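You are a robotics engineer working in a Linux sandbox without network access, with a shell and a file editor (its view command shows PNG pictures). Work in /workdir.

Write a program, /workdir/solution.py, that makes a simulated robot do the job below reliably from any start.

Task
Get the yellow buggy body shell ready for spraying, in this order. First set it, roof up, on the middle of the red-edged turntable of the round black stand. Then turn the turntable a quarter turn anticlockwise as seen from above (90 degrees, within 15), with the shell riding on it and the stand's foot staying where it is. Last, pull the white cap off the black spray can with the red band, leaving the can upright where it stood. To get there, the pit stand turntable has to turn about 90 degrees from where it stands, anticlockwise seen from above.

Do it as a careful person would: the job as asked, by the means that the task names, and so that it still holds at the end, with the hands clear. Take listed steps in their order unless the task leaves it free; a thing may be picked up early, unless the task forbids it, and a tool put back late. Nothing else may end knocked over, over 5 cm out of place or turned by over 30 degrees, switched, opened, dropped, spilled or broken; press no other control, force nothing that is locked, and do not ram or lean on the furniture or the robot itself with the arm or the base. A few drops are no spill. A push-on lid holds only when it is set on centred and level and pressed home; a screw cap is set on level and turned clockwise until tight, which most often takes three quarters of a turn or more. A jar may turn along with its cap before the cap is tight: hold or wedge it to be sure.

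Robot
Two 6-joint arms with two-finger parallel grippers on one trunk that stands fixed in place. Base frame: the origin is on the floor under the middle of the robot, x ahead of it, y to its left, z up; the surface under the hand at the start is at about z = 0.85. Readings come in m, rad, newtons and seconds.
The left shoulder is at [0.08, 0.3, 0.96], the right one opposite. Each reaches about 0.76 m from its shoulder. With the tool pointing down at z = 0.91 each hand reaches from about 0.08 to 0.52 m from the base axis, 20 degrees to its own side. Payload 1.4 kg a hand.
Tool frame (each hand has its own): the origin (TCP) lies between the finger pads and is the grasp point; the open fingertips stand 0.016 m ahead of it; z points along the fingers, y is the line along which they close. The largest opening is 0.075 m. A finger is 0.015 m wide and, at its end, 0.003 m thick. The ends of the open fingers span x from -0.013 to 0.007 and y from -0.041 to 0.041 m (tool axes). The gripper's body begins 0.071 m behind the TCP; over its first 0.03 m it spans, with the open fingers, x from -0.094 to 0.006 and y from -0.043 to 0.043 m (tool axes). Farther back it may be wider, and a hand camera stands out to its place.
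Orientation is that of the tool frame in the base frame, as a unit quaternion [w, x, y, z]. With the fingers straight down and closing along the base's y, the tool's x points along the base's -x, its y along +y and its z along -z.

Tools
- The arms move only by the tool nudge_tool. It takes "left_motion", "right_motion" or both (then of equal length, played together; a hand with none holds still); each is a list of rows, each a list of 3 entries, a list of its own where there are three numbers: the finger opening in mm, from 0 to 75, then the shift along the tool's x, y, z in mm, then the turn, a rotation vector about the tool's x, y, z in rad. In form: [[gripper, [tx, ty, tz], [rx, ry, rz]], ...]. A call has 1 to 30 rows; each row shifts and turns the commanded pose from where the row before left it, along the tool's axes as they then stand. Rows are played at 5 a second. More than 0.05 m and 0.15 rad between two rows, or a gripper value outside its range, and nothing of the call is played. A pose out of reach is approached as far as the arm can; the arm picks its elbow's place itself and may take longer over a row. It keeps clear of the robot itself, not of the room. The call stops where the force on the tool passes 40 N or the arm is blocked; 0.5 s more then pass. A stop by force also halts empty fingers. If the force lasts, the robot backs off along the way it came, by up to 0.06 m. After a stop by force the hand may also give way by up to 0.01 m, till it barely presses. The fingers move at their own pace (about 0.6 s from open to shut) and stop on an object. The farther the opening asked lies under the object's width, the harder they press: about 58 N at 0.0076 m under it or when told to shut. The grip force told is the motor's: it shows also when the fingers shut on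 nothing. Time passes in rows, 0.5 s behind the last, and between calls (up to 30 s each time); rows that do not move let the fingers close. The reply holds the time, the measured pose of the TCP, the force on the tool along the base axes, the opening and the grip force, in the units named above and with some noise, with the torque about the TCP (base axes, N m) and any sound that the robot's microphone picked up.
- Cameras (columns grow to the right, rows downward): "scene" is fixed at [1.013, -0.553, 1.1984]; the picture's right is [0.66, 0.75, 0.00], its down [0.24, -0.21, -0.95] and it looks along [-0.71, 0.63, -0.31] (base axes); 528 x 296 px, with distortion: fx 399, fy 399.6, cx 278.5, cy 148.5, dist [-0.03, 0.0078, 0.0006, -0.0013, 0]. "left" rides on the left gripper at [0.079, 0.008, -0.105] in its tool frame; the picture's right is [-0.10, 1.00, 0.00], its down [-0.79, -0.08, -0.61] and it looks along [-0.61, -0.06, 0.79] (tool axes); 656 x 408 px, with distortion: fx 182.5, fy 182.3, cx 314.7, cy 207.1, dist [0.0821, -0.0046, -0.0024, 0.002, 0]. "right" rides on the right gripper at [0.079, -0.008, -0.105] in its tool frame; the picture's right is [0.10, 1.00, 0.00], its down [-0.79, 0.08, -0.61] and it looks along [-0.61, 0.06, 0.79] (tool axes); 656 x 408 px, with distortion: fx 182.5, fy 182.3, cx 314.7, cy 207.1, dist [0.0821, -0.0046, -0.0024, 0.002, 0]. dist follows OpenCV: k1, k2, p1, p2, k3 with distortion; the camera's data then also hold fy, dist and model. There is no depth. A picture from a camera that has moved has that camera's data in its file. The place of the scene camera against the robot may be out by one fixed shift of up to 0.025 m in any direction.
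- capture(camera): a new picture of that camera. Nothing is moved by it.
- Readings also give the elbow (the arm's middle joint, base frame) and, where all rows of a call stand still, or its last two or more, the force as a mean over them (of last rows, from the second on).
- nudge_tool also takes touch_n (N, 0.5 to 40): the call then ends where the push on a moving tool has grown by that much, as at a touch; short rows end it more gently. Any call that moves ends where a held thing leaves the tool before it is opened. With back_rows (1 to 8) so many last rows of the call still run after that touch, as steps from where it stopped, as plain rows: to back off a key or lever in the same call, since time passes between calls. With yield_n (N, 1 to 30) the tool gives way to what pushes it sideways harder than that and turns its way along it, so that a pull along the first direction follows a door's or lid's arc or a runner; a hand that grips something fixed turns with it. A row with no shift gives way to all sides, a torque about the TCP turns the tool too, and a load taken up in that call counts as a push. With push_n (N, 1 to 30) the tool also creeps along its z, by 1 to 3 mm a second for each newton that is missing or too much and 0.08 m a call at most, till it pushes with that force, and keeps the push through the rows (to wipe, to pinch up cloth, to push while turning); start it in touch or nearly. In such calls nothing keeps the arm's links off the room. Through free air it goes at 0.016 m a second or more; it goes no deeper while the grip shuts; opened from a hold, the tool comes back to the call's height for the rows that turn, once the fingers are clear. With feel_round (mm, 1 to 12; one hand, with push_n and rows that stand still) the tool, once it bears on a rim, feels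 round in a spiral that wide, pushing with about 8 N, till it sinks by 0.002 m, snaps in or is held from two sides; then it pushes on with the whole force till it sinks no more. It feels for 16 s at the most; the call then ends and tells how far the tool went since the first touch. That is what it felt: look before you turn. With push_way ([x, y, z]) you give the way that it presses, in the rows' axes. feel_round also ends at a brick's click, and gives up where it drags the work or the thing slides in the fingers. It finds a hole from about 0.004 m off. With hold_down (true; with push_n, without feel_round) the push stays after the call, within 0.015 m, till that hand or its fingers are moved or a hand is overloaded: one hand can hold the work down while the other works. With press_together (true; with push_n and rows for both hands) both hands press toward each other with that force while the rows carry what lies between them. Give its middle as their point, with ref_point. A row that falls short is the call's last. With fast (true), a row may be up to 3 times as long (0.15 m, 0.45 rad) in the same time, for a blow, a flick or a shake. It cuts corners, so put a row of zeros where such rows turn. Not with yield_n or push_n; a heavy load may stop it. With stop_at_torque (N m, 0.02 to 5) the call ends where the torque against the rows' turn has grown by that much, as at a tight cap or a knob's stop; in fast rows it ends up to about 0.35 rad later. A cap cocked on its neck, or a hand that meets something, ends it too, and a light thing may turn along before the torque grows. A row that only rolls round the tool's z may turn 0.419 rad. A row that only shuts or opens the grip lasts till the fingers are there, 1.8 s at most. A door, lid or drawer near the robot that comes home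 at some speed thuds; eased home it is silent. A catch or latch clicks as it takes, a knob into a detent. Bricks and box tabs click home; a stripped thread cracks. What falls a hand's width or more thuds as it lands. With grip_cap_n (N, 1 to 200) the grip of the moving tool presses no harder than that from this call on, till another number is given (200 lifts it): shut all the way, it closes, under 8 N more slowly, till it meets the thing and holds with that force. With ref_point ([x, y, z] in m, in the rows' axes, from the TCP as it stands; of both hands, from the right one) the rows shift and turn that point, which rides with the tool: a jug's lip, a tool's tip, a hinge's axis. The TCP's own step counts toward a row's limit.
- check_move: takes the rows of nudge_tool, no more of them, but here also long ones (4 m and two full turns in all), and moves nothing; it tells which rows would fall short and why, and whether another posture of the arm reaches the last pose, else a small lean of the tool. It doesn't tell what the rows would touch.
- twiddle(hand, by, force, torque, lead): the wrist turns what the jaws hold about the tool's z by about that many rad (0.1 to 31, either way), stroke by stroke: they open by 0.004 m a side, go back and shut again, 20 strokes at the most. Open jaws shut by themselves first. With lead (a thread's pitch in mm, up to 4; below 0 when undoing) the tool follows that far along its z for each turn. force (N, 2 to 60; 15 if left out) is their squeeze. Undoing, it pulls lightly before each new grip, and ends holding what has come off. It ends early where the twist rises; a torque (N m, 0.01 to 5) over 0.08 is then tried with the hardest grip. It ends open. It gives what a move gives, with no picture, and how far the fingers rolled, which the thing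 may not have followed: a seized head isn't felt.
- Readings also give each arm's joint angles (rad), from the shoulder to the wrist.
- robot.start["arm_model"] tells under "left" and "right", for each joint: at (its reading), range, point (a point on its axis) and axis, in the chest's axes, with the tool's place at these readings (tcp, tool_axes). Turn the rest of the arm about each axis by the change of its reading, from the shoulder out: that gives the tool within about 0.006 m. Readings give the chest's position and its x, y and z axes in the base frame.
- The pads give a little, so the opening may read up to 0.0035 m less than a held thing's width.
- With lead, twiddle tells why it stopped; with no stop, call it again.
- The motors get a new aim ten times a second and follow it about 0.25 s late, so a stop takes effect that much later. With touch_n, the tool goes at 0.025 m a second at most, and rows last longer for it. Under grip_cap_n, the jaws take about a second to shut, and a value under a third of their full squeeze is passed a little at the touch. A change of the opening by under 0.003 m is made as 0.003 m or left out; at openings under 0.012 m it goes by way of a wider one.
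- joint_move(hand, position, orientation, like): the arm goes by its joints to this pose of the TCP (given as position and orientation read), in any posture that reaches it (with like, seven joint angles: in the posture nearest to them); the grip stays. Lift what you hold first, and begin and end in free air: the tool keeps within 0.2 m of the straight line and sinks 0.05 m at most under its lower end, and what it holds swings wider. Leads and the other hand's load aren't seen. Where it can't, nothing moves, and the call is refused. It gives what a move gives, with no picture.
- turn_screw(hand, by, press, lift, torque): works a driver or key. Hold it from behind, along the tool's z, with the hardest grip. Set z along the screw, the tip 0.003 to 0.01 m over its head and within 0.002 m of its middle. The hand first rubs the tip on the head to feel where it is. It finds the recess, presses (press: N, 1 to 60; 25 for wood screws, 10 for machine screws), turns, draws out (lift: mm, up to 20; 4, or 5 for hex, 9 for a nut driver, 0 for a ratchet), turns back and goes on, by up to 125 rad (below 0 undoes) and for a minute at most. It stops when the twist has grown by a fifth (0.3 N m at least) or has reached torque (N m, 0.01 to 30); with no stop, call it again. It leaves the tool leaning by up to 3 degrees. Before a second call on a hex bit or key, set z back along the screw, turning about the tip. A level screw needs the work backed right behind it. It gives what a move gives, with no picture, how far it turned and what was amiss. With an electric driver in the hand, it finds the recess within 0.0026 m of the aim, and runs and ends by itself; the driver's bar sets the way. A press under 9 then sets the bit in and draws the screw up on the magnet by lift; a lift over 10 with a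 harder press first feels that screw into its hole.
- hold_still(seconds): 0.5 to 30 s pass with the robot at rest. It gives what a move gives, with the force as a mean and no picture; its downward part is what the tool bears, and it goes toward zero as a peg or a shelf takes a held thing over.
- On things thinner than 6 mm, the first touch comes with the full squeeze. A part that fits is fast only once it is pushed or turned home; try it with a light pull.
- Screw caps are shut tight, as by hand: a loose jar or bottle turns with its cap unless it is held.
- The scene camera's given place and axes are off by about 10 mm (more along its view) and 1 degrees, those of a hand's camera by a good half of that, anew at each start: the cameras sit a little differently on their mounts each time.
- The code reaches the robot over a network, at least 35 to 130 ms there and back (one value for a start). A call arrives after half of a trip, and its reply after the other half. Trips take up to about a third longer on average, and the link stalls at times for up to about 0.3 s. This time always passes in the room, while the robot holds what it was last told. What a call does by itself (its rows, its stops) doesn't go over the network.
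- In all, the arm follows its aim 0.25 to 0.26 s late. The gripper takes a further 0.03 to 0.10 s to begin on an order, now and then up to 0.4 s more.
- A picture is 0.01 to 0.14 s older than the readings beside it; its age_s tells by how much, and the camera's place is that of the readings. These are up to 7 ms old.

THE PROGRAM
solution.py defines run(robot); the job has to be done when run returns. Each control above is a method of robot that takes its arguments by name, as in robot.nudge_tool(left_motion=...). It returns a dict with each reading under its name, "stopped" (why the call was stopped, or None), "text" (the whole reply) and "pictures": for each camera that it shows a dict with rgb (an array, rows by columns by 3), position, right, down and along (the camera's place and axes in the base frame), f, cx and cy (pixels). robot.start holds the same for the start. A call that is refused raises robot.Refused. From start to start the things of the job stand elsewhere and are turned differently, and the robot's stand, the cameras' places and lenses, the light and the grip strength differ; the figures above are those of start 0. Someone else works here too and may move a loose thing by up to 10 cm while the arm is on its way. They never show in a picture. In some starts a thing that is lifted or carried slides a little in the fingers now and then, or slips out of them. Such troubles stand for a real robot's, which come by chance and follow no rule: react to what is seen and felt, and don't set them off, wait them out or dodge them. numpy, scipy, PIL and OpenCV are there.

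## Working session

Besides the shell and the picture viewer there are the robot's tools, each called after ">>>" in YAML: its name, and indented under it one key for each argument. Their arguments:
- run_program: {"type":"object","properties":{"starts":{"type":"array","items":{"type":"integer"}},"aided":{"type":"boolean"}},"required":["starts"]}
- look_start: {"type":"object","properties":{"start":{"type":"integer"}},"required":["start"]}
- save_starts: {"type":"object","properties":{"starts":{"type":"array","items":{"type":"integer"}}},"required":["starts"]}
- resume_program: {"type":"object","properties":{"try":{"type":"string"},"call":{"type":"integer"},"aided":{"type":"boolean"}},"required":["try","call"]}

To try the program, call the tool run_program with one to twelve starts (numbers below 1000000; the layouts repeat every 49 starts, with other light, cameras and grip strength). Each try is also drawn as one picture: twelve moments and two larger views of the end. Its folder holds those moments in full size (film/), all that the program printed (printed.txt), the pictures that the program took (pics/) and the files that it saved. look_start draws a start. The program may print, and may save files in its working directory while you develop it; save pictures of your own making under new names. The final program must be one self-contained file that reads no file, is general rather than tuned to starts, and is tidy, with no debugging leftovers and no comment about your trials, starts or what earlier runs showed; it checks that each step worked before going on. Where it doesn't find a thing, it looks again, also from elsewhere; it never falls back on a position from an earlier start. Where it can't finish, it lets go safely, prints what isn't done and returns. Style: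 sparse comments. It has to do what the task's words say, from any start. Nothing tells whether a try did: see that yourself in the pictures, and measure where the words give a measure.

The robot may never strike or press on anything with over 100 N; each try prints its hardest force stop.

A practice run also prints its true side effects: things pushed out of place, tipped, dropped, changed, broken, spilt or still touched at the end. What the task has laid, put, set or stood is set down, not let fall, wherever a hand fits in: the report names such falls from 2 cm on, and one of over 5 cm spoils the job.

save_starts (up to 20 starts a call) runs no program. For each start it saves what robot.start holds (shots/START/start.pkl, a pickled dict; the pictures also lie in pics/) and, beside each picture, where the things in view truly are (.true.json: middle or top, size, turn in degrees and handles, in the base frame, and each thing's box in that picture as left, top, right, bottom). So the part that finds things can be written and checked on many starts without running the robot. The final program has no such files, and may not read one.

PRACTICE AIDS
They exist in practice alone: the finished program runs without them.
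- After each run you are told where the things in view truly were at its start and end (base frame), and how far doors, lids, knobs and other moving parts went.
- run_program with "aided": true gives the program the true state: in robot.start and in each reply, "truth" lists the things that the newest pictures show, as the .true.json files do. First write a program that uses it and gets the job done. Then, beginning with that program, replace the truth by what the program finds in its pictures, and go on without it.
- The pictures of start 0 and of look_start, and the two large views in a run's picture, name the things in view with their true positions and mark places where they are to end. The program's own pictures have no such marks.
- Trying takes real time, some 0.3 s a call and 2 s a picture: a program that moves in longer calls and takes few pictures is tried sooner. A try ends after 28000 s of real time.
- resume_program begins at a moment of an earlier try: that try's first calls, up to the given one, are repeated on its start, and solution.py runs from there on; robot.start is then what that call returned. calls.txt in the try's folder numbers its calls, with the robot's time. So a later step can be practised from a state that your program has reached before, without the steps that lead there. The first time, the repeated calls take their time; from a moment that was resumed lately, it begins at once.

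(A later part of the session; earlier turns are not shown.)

>>> run_program:
  starts: [7]
  aided: true

```text
start 7: the program crashed; ended at 69 s after 61 calls; force stops 0; side effects: shell broken; picture: runs/007_start7/film.png
truly, at the start (base frame, m): buggy body shell middle [0.521, -0.271, 0.872], turned -114.0 degrees; pit stand top top [0.57, -0.05, 0.902], turned -90.0 degrees; pit stand turntable middle [0.57, -0.05, 0.897], turned to -0.0 degrees (shut 0.0, open 360.0); red spray paint can middle [0.605, 0.251, 0.939], turned -31.0 degrees; lid middle [0.605, 0.251, 1.023], turned -31.0 degrees; kitchen scale tare button middle [0.704, 0.185, 0.869], slid to -0.0 (shut 0.0, open 0.002); pit stand middle [0.57, -0.05, 0.871], turned -90.0 degrees; kitchen scale middle [0.79, 0.24, 0.859], turned -90.0 degrees; pliers middle [0.688, 0.008, 0.858], turned -84.0 degrees; ribbed front wheel middle [0.74, -0.5, 0.877], turned 0.0 degrees; front suspension arm middle [0.738, -0.463, 0.875], turned to -0.1 degrees (shut -2.0, open 11.0); tie rod middle [0.755, -0.468, 0.877], slid to -0.0 (shut -0.007, open 0.007); ribbed front wheel middle [0.738, -0.352, 0.877], turned -3.0 degrees; steering bellcrank middle [0.765, -0.434, 0.872], turned to -0.0 degrees (shut -25.0, open 25.0); steering bellcrank middle [0.764, -0.414, 0.872], turned to -0.0 degrees (shut -25.0, open 25.0)
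truly, at the end (base frame, m): buggy body shell middle [0.521, -0.274, 0.872], turned -113.0 degrees; pit stand top top [0.57, -0.05, 0.902], turned -90.0 degrees; pit stand turntable middle [0.57, -0.05, 0.897], turned to -0.0 degrees (shut 0.0, open 360.0); red spray paint can middle [0.605, 0.251, 0.939], turned -31.0 degrees; ribbed front wheel middle [0.738, -0.352, 0.877], turned -3.0 degrees; front suspension arm middle [0.736, -0.386, 0.875], turned to -0.1 degrees (shut -2.0, open 11.0); tie rod middle [0.752, -0.381, 0.877], slid to -0.0 (shut -0.007, open 0.007); lid middle [0.605, 0.251, 1.023], turned -31.0 degrees; steering bellcrank middle [0.764, -0.414, 0.872], turned to -0.0 degrees (shut -25.0, open 25.0); servo tester switch middle [0.772, -0.161, 0.868], slid to 0.0 (shut 0.0, open 0.008); pit stand middle [0.57, -0.05, 0.871], turned -90.0 degrees; front suspension arm middle [0.738, -0.463, 0.875], turned to -0.1 degrees (shut -2.0, open 11.0); steering bellcrank middle [0.765, -0.434, 0.872], turned to -0.0 degrees (shut -25.0, open 25.0); servo tester knob middle [0.789, -0.165, 0.872], turned to -0.0 degrees (shut -70.0, open 70.0); servo tester middle [0.79, -0.165, 0.86], turned -90.0 degrees; tie rod middle [0.755, -0.468, 0.877], slid to -0.0 (shut -0.007, open 0.007)
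truly, parts that move: pit stand turntable turns from 0 (shut) to 360 (open) degrees: -0 at the start, -0 to -0 on the way, -0 at the end; kitchen scale tare button slides from 0 (shut) to 2 (open) mm: -0 at the start, -0 to -0 on the way, -0 at the end; front suspension arm turns from -2 (shut) to 11 (open) degrees: -0.1 at the start, -0.1 to -0.1 on the way, -0.1 at the end; tie rod slides from -7 (shut) to 7 (open) mm: -0 at the start, -0 to -0 on the way, -0 at the end; steering bellcrank turns from -25 (shut) to 25 (open) degrees: -0 at the start, -0 to -0 on the way, -0 at the end; steering bellcrank turns from -25 (shut) to 25 (open) degrees: -0 at the start, -0 to -0 on the way, -0 at the end; servo tester switch slides from 0 (shut) to 8 (open) mm: 0 at the start, 0 to 0 on the way, 0 at the end; servo tester knob turns from -70 (shut) to 70 (open) degrees: -0 at the start, -0 to -0 on the way, -0 at the end
Traceback (most recent call last):
  File "solution.py", line 824, in run
    S = find_shell(R.look()); say('S', S[:3, 3], np.degrees(np.arctan2(S[1, 0], S[0, 0])), R.area)
                                       ~^^^^^^^
TypeError: 'NoneType' object is not subscriptable
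```

```bash
cd /workdir; ls; ls runs; cat runs/007_start7/log.txt; cat dev/e3.py; cat mk.sh
```

```text
__pycache__
crop.py
dev
mk.sh
mont.py
pics
runs
shots
solution.py
start0
v
002_start1
005_start0
006_start37
006_start45
006_start7
007_start7
S [ 0.522  -0.2704  0.8508] 152.1184146047972 0.07472709
at -0.01 0.041 right t 13.7 p [ 0.5306 -0.2759  0.8918] lead [-0.9 -1.1 -6.6] F [-0.2 -1.3  2.3] op 0.075 0.1  
shut right t 17.3 p [ 0.53   -0.2754  0.8908] lead [-0.3 -1.6 -4.2] F [2.9 0.5 0.4] op 0.0442 16.2  
[{'centre': [0.52, -0.273, 0.873], 'yaw': -113.0, 'tilt': 0, 'foot_top_z': [0.851, 0.896]}]
lift right t 19.5 p [ 0.5282 -0.276   0.9118] lead [ 2.6  0.9 10. ] F [-0.1  0.2 -2.3] op 0.0438 16.4  
[{'centre': [0.518, -0.273, 0.893], 'yaw': -113.0, 'tilt': 1, 'foot_top_z': [0.869, 0.917]}]
down right t 22.4 p [ 0.531  -0.2741  0.8916] lead [ 0.8  0.  -3.8] F [-5.9 -1.9 -1.6] op 0.0438 16.5  
S [ 0.5225 -0.2738  0.8508] 154.52500073316182 0.07276789
at -0.01 0.036 right t 32.7 p [ 0.5316 -0.2784  0.8857] lead [-1.3 -0.9 -7.5] F [-1.1  0.   2.1] op 0.0748 0.0  
shut right t 36.4 p [ 0.5344 -0.2788  0.8899] lead [ -4.1  -0.5 -10.2] F [2.8 2.1 3.4] op 0.0445 14.1  
[{'centre': [0.523, -0.272, 0.872], 'yaw': -112.0, 'tilt': 1, 'foot_top_z': [0.85, 0.895]}]
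lift right t 38.8 p [ 0.5287 -0.2786  0.9068] lead [ 2.8  0.5 10. ] F [-0.1  0.2 -2.9] op 0.0437 15.6  
[{'centre': [0.516, -0.273, 0.889], 'yaw': -112.0, 'tilt': 1, 'foot_top_z': [0.865, 0.913]}]
down right t 43.0 p [ 0.5315 -0.278   0.8882] lead [-1.6 -0.5 -9.4] F [-1.2 -0.7  3.9] op 0.0436 16.3  
S [ 0.5203 -0.274   0.8517] 162.1226278517726 0.07250443
at -0.01 0.041 right t 53.0 p [ 0.5301 -0.2772  0.8921] lead [-0.6 -1.7 -6.5] F [0.  0.8 2.2] op 0.0746 0.1  
shut right t 55.2 p [ 0.5288 -0.2773  0.891 ] lead [ 0.7 -1.6 -4.1] F [ 0.6 -0.9  1.6] op 0.0342 48.6  
[{'centre': [0.52, -0.272, 0.873], 'yaw': -113.0, 'tilt': 0, 'foot_top_z': [0.851, 0.896]}]
lift right t 57.7 p [ 0.5273 -0.2765  0.9133] lead [ 2.5 -0.6  9.4] F [ 5.5  0.3 -1.9] op 0.0338 46.4  
[{'centre': [0.518, -0.273, 0.896], 'yaw': -113.0, 'tilt': 1, 'foot_top_z': [0.872, 0.919]}]
down right t 63.0 p [ 0.5298 -0.2767  0.8913] lead [ 2.4 -0.3  1. ] F [-4.7 -1.7 -2. ] op 0.0338 47.6  
def run(robot):
    latest = dict(robot.start)
    R = Arm(robot, 'right', latest)
    c = np.array(truth(robot.start, 'buggy body shell')['centre'])
    R.go(shifted(R.pose(), [0, 0, 0.07]))
    R.go(aim([c[0] - 0.06, c[1], 0.97], 0.45, 0))
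    S = find_shell(R.look(True))
    for s, h, cap in [(-0.010, 0.041, 20), (-0.010, 0.036, 20), (-0.010, 0.041, 58), (-0.05, 0.036, 20), (0.06, 0.021, 20)]:
        head = np.arctan2(S[1, 0], S[0, 0]); head = head if abs(head) < np.pi / 2 else wrap(head + np.pi)
        G = aim(apply(S, [s, 0, h]), 0.6, head)
        R.go(shifted(G, [0, 0, 0.07]) @ frame(p=[0, 0, -0.02]))
        S = find_shell(R.look()); say('S', S[:3, 3], np.degrees(np.arctan2(S[1, 0], S[0, 0])), R.area)
        head = np.arctan2(S[1, 0], S[0, 0]); head = head if abs(head) < np.pi / 2 else wrap(head + np.pi)
        G = aim(apply(S, [s, 0, h]), 0.6, head)
        R.go(shifted(G, [0, 0, 0.02])); R.push_on(shifted(G, [0, 0, 0.006]), step=0.006); R.settle(G)
        st(R, f'at {s} {h}'); R.look()
        R.fingers(0, rest=5, grip_cap_n=cap); st(R, 'shut'); R.look(); say(tr(robot, 'buggy body shell'))
        R.go(shifted(G, [0, 0, 0.03]), step=0.006); st(R, 'lift'); R.look(); say(tr(robot, 'buggy body shell'))
        R.go(shifted(G, [0, 0, 0.0]), step=0.006); R.settle(G); st(R, 'down')
        R.fingers(75)
        R.go(shifted(G, [0, 0, 0.07]) @ frame(p=[0, 0, -0.02]))
        S = find_shell(R.look())
#!/bin/bash
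cd /workdir
{ printf 'import cv2\nfrom scipy.ndimage import binary_fill_holes, gaussian_filter1d\nfrom scipy.spatial import cKDTree\n'; for f in kin cam weave edges hand things arm dbg "$@"; do cat dev/$f.py; printf '\n\n'; done; } > solution.py
python3 -m py_compile solution.py
```

```bash
cd /workdir; cat dev/kin.py dev/cam.py dev/arm.py dev/dbg.py
```

```text
import numpy as np
from scipy.spatial.transform import Rotation

UP = np.array([0.0, 0.0, 1.0])


def unit(v):
    v = np.asarray(v, float)
    return v / np.linalg.norm(v)


def rot(v):
    return Rotation.from_rotvec(v).as_matrix()


def rotvec(R):
    return Rotation.from_matrix(R).as_rotvec()


def rotz(a):
    c, s = np.cos(a), np.sin(a)
    return np.array([[c, -s, 0], [s, c, 0], [0, 0, 1.0]])


def wrap(a):
    return (a + np.pi) % (2 * np.pi) - np.pi


def frame(R=None, p=None):
    T = np.eye(4)
    if R is not None:
        T[:3, :3] = R
    if p is not None:
        T[:3, 3] = p
    return T


def inv(T):
    return frame(T[:3, :3].T, -T[:3, :3].T @ T[:3, 3])


def apply(T, P):
    return np.asarray(P) @ T[:3, :3].T + T[:3, 3]


def shifted(T, v):
    return frame(T[:3, :3], T[:3, 3] + np.asarray(v))


def tool_frame(p, along, closing):
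    z = unit(along)
    y = unit(np.asarray(closing) - z * np.dot(closing, z))
    return frame(np.column_stack([np.cross(y, z), y, z]), p)


class Kinematics:
    """Closed-form model of one arm, taken from the robot's own description of it."""

    def __init__(self, model, chest):
        self.at = np.array(model["at"])
        self.range = np.array(model["range"])
        P = apply(chest, model["point"])
        A = np.array(model["axis"]) @ chest[:3, :3].T
        tcp = apply(chest, model["tcp"])
        axes = chest[:3, :3] @ np.array(model["tool_axes"]).T
        self.base = np.array([P[0, 0], P[0, 1], P[1, 2]])
        side = unit(A[1])
        ahead = np.cross(side, UP)
        self.azimuth = np.arctan2(ahead[1], ahead[0])
        wrist = P[6] + A[6] * np.dot(P[5] - P[6], A[6])
        self.lead = np.dot(P[1] - self.base, ahead)
        links = [P[3] - P[1], P[4] - P[3], wrist - P[4]]
        self.length = [np.hypot(v @ ahead, v[2]) for v in links]
        self.offset = (tcp - wrist) @ axes
        self.sign = np.array([np.sign(A[0, 2]), 1, 0, 1, 1, np.sign(A[5] @ ahead), np.sign(A[6] @ axes[:, 2])])
        pitch = [np.arctan2(v @ ahead, v[2]) for v in links]
        self.bend = wrap(self._split(axes, self.azimuth)[0] - pitch[2])
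        _, swing, roll = self._split(axes, self.azimuth)
        self.zero = np.array([self.azimuth, pitch[0], 0, pitch[1] - pitch[0], wrap(pitch[2] - pitch[1]), swing, roll])

    @staticmethod
    def _split(R, azimuth):
        M = rotz(-azimuth) @ R
        pitch = np.arctan2(M[0, 2], M[2, 2]) % (2 * np.pi)
        swing = np.arcsin(np.clip(M[1, 2], -1, 1))
        return pitch, swing, np.arctan2(M[1, 0], M[1, 1])

    def solve(self, T):
        """Joint angles for a tool pose and their least distance (rad) from a limit; below 0 if out of reach."""
        w = T[:3, 3] - T[:3, :3] @ self.offset - self.base
        azimuth = np.arctan2(w[1], w[0])
        pitch, swing, roll = self._split(T[:3, :3], azimuth)
        pitch -= self.bend
        a, b, c = self.length
        r = np.hypot(w[0], w[1]) - self.lead - c * np.sin(pitch)
        h = w[2] - c * np.cos(pitch)
        cos_elbow = (r * r + h * h - a * a - b * b) / (2 * a * b)
        elbow = np.arccos(np.clip(cos_elbow, -1, 1))
        upper = np.arctan2(r, h) - np.arctan2(b * np.sin(elbow), a + b * np.cos(elbow))
        angles = np.array([azimuth, upper, 0, elbow, pitch - upper - elbow, swing, roll])
        q = self.at + self.sign * wrap(angles - self.zero)
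        room = np.delete(np.minimum(q - self.range[:, 0], self.range[:, 1] - q), 2).min()
        return q, min(room, elbow - 0.3 if cos_elbow < 1 else 0.7 - cos_elbow)

    def joints(self, q):
        """Places of shoulder, elbow, wrist pitch joint and wrist centre, and the tool pose."""
        g = self.zero + self.sign * (np.asarray(q) - self.at)
        Z = rotz(g[0])
        pts = [self.base + Z[:, 0] * self.lead]
        for length, pitch in zip(self.length, np.cumsum(g[[1, 3, 4]])):
            pts.append(pts[-1] + length * (Z[:, 0] * np.sin(pitch) + UP * np.cos(pitch)))
        R = Z @ rot([0, pitch + self.bend, 0]) @ rot([-g[5], 0, 0]) @ rotz(g[6])
        return np.array(pts), frame(R, pts[-1] + R @ self.offset)
class View:
    """One picture with its lens; pose maps camera axes (right, down, along) into the base frame."""

    def __init__(self, pic):
        self.rgb = np.ascontiguousarray(pic["rgb"])
        self.f = np.array([pic["f"], pic.get("fy", pic["f"])])
        self.c = np.array([pic["cx"], pic["cy"]])
        self.dist = np.array(pic.get("dist", np.zeros(5)), float)
        R = Rotation.from_matrix(np.column_stack([pic["right"], pic["down"], pic["along"]])).as_matrix()
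        self.pose = frame(R, pic["position"])
        self.size = np.array(self.rgb.shape[1::-1])
        corners = np.array([[0, 0], [0, 1], [1, 0], [1, 1]]) * self.size
        self.limit = 1.1 * (self.normal(corners) ** 2).sum(-1).max()

    def _distort(self, x, y):
        k1, k2, p1, p2, k3 = self.dist
        r2 = x * x + y * y
        g = 1 + r2 * (k1 + r2 * (k2 + r2 * k3))
        return x * g + 2 * p1 * x * y + p2 * (r2 + 2 * x * x), y * g + p1 * (r2 + 2 * y * y) + 2 * p2 * x * y

    def normal(self, px):
        goal = (np.asarray(px, float) - self.c) / self.f
        n = goal.copy()
        for _ in range(25):
            n += 0.7 * (goal - np.stack(self._distort(n[..., 0], n[..., 1]), -1))
        return n

    def project(self, P, pose=None):
        """Pixels of points; those behind or far beside the camera land outside the picture."""
        C = apply(inv(self.pose if pose is None else pose), P)
        z = np.maximum(C[..., 2], 1e-4)
        x, y = C[..., 0] / z, C[..., 1] / z
        shrink = np.sqrt(np.minimum(1, self.limit / (x * x + y * y + 1e-12)))
        return np.stack(self._distort(x * shrink, y * shrink), -1) * self.f + self.c

    def rays(self, px, pose=None):
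        n = self.normal(px)
        return np.concatenate([n, np.ones_like(n[..., :1])], -1) @ (self.pose if pose is None else pose)[:3, :3].T

    def on_plane(self, px, z, pose=None):
        o = (self.pose if pose is None else pose)[:3, 3]
        d = self.rays(px, pose)
        return o + d * ((z - o[2]) / np.minimum(d[..., 2:], -1e-3))

    def inside(self, px, margin=2):
        return ((px >= margin) & (px <= self.size - 1 - margin)).all(-1)


def sample(image, px, border=0):
    px = np.asarray(px, np.float32)
    flat = px.reshape(-1, 2)
    pad = -len(flat) % 256
    grid = np.concatenate([flat, np.zeros((pad, 2), np.float32)]).reshape(-1, 256, 2)
    out = cv2.remap(image, grid, None, cv2.INTER_LINEAR, borderMode=cv2.BORDER_CONSTANT, borderValue=border)
    return out.reshape((-1,) + image.shape[2:])[:len(flat)].reshape(px.shape[:-1] + image.shape[2:])
class Failed(Exception):
    pass


def read_pose(reply, side):
    w, x, y, z = reply[side + "_orientation"]
    return frame(Rotation.from_quat([x, y, z, w]).as_matrix(), reply[side + "_position"])


def between(A, B, u):
    return frame(A[:3, :3] @ rot(u * rotvec(A[:3, :3].T @ B[:3, :3])), A[:3, 3] + u * (B[:3, 3] - A[:3, 3]))


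def apart(A, B):
    return np.linalg.norm(A[:3, 3] - B[:3, 3]), np.linalg.norm(rotvec(A[:3, :3].T @ B[:3, :3]))


def aim(p, tilt, heading, roll=0.0):
    """Tool pose at p, leaning outward from straight down by tilt toward heading, then rolled."""
    ahead = rotz(heading)
    T = tool_frame(p, ahead[:, 0] * np.sin(tilt) - UP * np.cos(tilt), ahead[:, 1])
    return T @ frame(rotz(roll))


class Arm:
    """One arm. Its poses are true ones: the readings, put right by what its camera last saw of the mat."""

    def __init__(self, robot, side, latest):
        self.robot, self.side, self.latest = robot, side, latest
        start = robot.start
        self.kin = Kinematics(start["arm_model"][side], frame(np.array(start["chest axes"]).T, start["chest position"]))
        self.command = self.reading()
        self.grip = min(75.0, 1000 * self.opening() + 1)
        self.turn_error, self.shift_error = np.eye(3), np.zeros(3)
        view = View(start["pictures"][side])
        self.given_mount = inv(self.reading()) @ view.pose
        self.shots = [(view, self.opening())]
        self.mount = fit_mount(self.shots, self.given_mount)[0]
        self.sight(view)

    def reading(self):
        return read_pose(self.latest, self.side)

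    def opening(self):
        return self.latest[self.side + "_opening"]

    def force(self):
        return np.array(self.latest[self.side + "_force"])

    def pose(self):
        T = self.reading()
        return frame(self.turn_error @ T[:3, :3], T[:3, 3] + self.shift_error)

    def as_read(self, T):
        return frame(self.turn_error.T @ T[:3, :3], T[:3, 3] - self.shift_error)

    def room(self, T):
        return self.kin.solve(self.as_read(T))[1]

    def sight(self, view, calibrate=False):
        if calibrate:
            self.shots.append((view, self.opening()))
            self.mount = fit_mount(self.shots, self.given_mount)[0]
        camera, area, _ = level(view, self.pose() @ self.mount)
        if area > 0.02:
            T, R = camera @ inv(self.mount), self.reading()
            self.turn_error, self.shift_error = T[:3, :3] @ R[:3, :3].T, UP * (T[2, 3] - R[2, 3])
        self.area = area
        hidden = cv2.dilate(paint(view, hand_parts(self.opening()), self.mount), np.ones((7, 7)))
        return Sight(view, self.pose() @ self.mount, hidden)

    def look(self, calibrate=False):
        return self.sight(View(self.robot.capture(camera=self.side)["pictures"][self.side]), calibrate)

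    def rows(self, commands, step, turn):
        rows, A = [], self.command
        for B in commands:
            d, a = apart(A, B)
            n = max(1, int(np.ceil(max(d / step, a / turn) - 1e-6)))
            for i in range(n):
                D = inv(between(A, B, i / n)) @ between(A, B, (i + 1) / n)
                rows.append([float(self.grip), (1000 * D[:3, 3]).tolist(), rotvec(D[:3, :3]).tolist()])
            A = B
        return rows

    def send(self, commands, step=0.02, turn=0.08, rest=0, **options):
        """Moves the commanded pose through these poses; gives the reason if the arm was stopped."""
        rows = self.rows(commands, step, turn) + [[float(self.grip), [0, 0, 0], [0, 0, 0]]] * rest
        for i in range(0, len(rows), 30):
            self.latest.update(self.robot.nudge_tool(**{self.side + "_motion": rows[i:i + 30]}, **options))
            if self.latest["stopped"]:
                break
        self.command = commands[-1]
        d, a = apart(self.command, self.reading())
        if self.latest["stopped"] or d > 0.03 or a > 0.12:
            self.command = self.reading()
        return self.latest["stopped"]

    def go(self, *path, **options):
        return self.send([self.as_read(T) for T in path], **options)

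    def push_on(self, *path, **options):
        """Like go, but keeps the lead that the command has over the hand, as soft joints need."""
        R = self.reading()
        lead_p, lead_R = self.command[:3, 3] - R[:3, 3], self.command[:3, :3] @ R[:3, :3].T
        return self.send([frame(lead_R @ G[:3, :3], G[:3, 3] + lead_p) for G in map(self.as_read, path)], **options)

    def settle(self, T, within=0.0015, tries=4, **options):
        for _ in range(tries):
            d, a = apart(self.pose(), T)
            if d < within and a < 0.02:
                break
            if self.push_on(T, step=0.008, **options):
                break
        return apart(self.pose(), T)[0]

    def fingers(self, width, rest=2, **options):
        self.grip = width
        self.send([self.command], rest=rest, **options)
        return self.opening()
import pickle
np.set_printoptions(precision=4, suppress=True, linewidth=200)
_LOG = open('log.txt', 'w')
def say(*a):
    print(*a, file=_LOG); _LOG.flush()
def truth(r, name):
    for a in r.get('truth', []):
        if a['name'] == name: return a
def tr(robot, *names):
    r = robot.capture(camera='scene')
    return [{k: v for k, v in (truth(r, n) or {}).items() if k in ('centre', 'yaw', 'tilt', 'foot_top_z', 'now')} for n in names]
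def st(A, tag=''):
    say(tag, A.side, 't', A.latest['time_s'], 'p', A.pose()[:3, 3], 'lead', ((A.command[:3, 3] - A.reading()[:3, 3]) * 1000).round(1), 'F', A.force(), 'op', A.opening(), A.latest[A.side + '_finger_force'], A.latest['stopped'] or '', A.latest.get('sound', ''))
```

```bash
cd /workdir; cat dev/weave.py dev/edges.py dev/hand.py
```

```text
TABLE = 0.85
WEAVE = np.array([[80.4, -27.3], [27.3, 80.4]])


def weave_terms(view, gray, pose, waves, reach, blur, lag):
    """Phase drift of the mat's check between pairs of places, as seen from this pose."""
    res = 0.002
    height = pose[2, 3] - TABLE
    half = min(reach * height, 0.36)
    g = np.arange(-half, half, res)
    X, Y = np.meshgrid(pose[0, 3] + g, pose[1, 3] + g, indexing="ij")
    P = np.dstack([X, Y, np.full_like(X, TABLE)])
    px = view.project(P, pose)
    seen = (view.inside(px) & (np.hypot(X - pose[0, 3], Y - pose[1, 3]) < half)).astype(np.float32)
    smooth = lambda a, s: cv2.GaussianBlur(a.astype(np.float32), (0, 0), s / res)
    flat = sample(gray, px)
    detail = (flat - smooth(flat * seen, 0.005) / (smooth(seen, 0.005) + 1e-6)) * seen
    energy = np.sqrt(smooth(detail ** 2, blur)) + 0.02
    Z = []
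    for k in waves:
        phase = 2 * np.pi * (k[0] * X + k[1] * Y)
        Z.append((smooth(detail * np.cos(phase), blur) - 1j * smooth(detail * np.sin(phase), blur)) / energy)
    trust = np.clip((np.minimum(abs(Z[0]), abs(Z[1])) - 0.15) / 0.15, 0, 1) * seen
    every = (slice(None, None, 3),) * 2
    d, trust = (P - pose[:3, 3])[every], trust[every]
    slide = np.stack([np.cross(e, d) for e in np.eye(3)] + [np.broadcast_to(UP, d.shape)], -2)
    slide = slide[..., :2] - slide[..., 2:] * (d[..., :2] / d[..., 2:])[..., None, :]
    n = max(1, round(lag / res / 3))
    rows = []
    for i, (k, z) in enumerate(zip(waves, Z)):
        z, J = z[every], slide @ k
        for a, b in ((np.s_[n:, :], np.s_[:-n, :]), (np.s_[:, n:], np.s_[:, :-n])):
            w = trust[a] * trust[b]
            m = w > 0
            rows.append(np.column_stack([(J[a] - J[b])[m], np.angle(z[a] * z[b].conj())[m] / (2 * np.pi), w[m],
                                         (d[a] - d[b])[m][:, :2], np.full(m.sum(), i)]))
    return np.concatenate(rows), trust.sum() * (3 * res) ** 2


def level(view, pose, waves=WEAVE):
    """The camera's true tilt, heading and height, from the check of the mat; and the area that told it."""
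    gray = np.log(view.rgb.astype(np.float32).mean(2) + 8)
    pose, done = pose.copy(), np.zeros(4)
    prior = np.diag(1 / np.array([0.06, 0.06, 0.06, 0.012]) ** 2)
    for reach, blur, lag in [(1.6, 0.006, 0.006)] * 2 + [(2.2, 0.007, 0.012)] * 2 + [(2.8, 0.009, 0.03)] * 2 + [(2.8, 0.009, 0.06)] * 2:
        rows, area = weave_terms(view, gray, pose, waves, reach, blur, lag)
        J, drift, w = rows[:, :4], rows[:, 4], rows[:, 5]
        spread = 0.012 * np.sqrt(lag / 0.001)
        step = np.zeros(4)
        for _ in range(4):
            k = w / (1 + ((drift - J @ step) / (2 * spread)) ** 2) / spread ** 2 / 30
            step = np.linalg.solve((J.T * k) @ J + prior, (J.T * k) @ drift - prior @ done)
        done += step
        pose = frame(rot(step[:3]) @ pose[:3, :3], pose[:3, 3] + UP * step[3])
    return pose, area, rows
def nudge(T, x):
    return frame(rot(x[3:6]) @ T[:3, :3], T[:3, 3] + x[:3])


def find_edges(image, px, normal, span, soft=1.0):
    """Along each outward normal: offset (px) and height of the clearest drop of the image."""
    t = np.arange(-span - 2, span + 2.01, 0.5)
    tangent = normal[:, ::-1] * [1, -1]
    line = px[:, None] + normal[:, None] * t[:, None]
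    profile = sum(sample(image, line + s * tangent[:, None]) for s in (-1, 0, 1)) / 3
    drop = -gaussian_filter1d(profile, 2 * soft, axis=1, order=1)[:, 3:-3] * 5 * soft
    t = t[3:-3]
    i = 1 + np.argmax((drop * (1 - 0.4 * (t / span) ** 2))[:, 1:-1], axis=1)
    a, b, c = (drop[np.arange(len(px)), i + k] for k in (-1, 0, 1))
    return t[i] + 0.25 * np.clip((a - c) / np.minimum(a - 2 * b + c, -1e-9), -1, 1), b


def fit_step(pixels, x, goal, normal, weight, sigma, scale):
    """Robust Gauss-Newton: the parameters, near 0 by sigma, that bring pixels(x) onto the edges at goal."""
    across = lambda x: ((pixels(x) - goal) * normal).sum(1)
    r = across(x)
    J = np.column_stack([(across(x + e * 1e-5) - r) / 1e-5 for e in np.eye(len(x))])
    prior = np.diag(1 / np.asarray(sigma) ** 2)
    step = np.zeros(len(x))
    for _ in range(6):
        w = weight / (1 + ((r + J @ step) / scale) ** 2) ** 2 / scale ** 2
        step = -np.linalg.solve((J.T * w) @ J + prior, (J.T * w) @ r + prior @ x)
    return x + step, r + J @ step
FINGER = np.array([[6.5, 1.7, 16.0], [5.1, 7.7, -11.0], [6.1, 22.9, -50.6], [7.6, 22.2, -57.2],
                   [0.5, 1.0, 17.3], [-7.3, 0.0, 12.6], [-38.9, 1.6, -23.0]]) / 1000
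FINGER_EDGES = [(0, 1, 5, 1), (1, 2, 14, 1), (2, 3, 3, 1), (4, 5, 3, -1), (5, 6, 12, -1)]
FINGER_ROOT = np.array([[8, 0, -70], [8, 25, -70], [-70, 0, -62], [-70, 25, -66]]) / 1000


def box(x, y, z):
    return np.array([[a, b, c] for a in x for b in y for c in z], float)


def hand_parts(opening):
    """Convex pieces of a gripper, in its tool frame."""
    finger = np.vstack([FINGER, FINGER_ROOT]) + [0, opening / 2, 0]
    rail = box((-0.094, 0.008), (-0.055, 0.055), (-0.059, -0.1))
    motor = box((-0.08, -0.008), (-0.036, 0.036), (-0.1, -0.17))
    return [finger, finger * [1, -1, 1], rail, motor]


def paint(view, parts, pose, mask=None, zoom=1):
    if mask is None:
        mask = np.zeros(view.size[::-1] * zoom, np.uint8)
    for P in parts:
        px = (view.project(P, pose) + 0.5) * zoom - 0.5
        cv2.fillConvexPoly(mask, cv2.convexHull(np.round(px * 8).astype(np.int32)), 1, shift=3)
    return mask


def finger_outline(view, opening, mount):
    P, D = [], []
    for s in (1, -1):
        for a, b, n, way in FINGER_EDGES:
            d = FINGER[b] - FINGER[a]
            P.append((FINGER[a] + d * (np.arange(n)[:, None] + 0.5) / n + [0, opening / 2, 0]) * [1, s, 1])
            D.append(np.tile(d * [s, 1, s] * way, (n, 1)))
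    P, D = np.vstack(P), np.vstack(D)
    px = view.project(P, mount)
    along = view.project(P + 0.01 * D, mount) - px
    return P, px, along[:, ::-1] * [1, -1] / np.linalg.norm(along, axis=1, keepdims=True)


def fit_mount(shots, mount):
    """Where the camera really sits on the hand, from the outline of the open fingers in its pictures."""
    dark = [-np.log(cv2.GaussianBlur(v.rgb.astype(np.float32).mean(2), (0, 0), 0.5) + 12) for v, _ in shots]
    g = np.arange(-0.02, 0.0201, 0.002)
    shifts = np.stack(np.meshgrid(g, g, g), -1).reshape(-1, 3)
    score = 0
    for (view, opening), image in zip(shots, dark):
        P, _, n = finger_outline(view, opening, mount)
        px = view.project(P - shifts[:, None], mount)
        score += np.clip(sample(image, px - 2.5 * n) - sample(image, px + 2.5 * n), -0.3, 0.6).mean(1)
    x = np.r_[shifts[score.argmax()], 0, 0, 0]
    for span in (5, 4, 3, 3):
        found = []
        for (view, opening), image in zip(shots, dark):
            P, px, n = finger_outline(view, opening, nudge(mount, x))
            d, height = find_edges(image, px, n, span)
            found.append((P, px + n * d[:, None], n, np.clip(height / 0.5, 0, 1)))
        P, goal, n, w = (np.concatenate(a) for a in zip(*found))
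        x, r = fit_step(lambda x: view.project(P, nudge(mount, x)), x, goal, n, w, [0.006] * 3 + [0.006] * 3, 1.0)
    return nudge(mount, x), np.mean((abs(r) < 1) & (w > 0.3))
```

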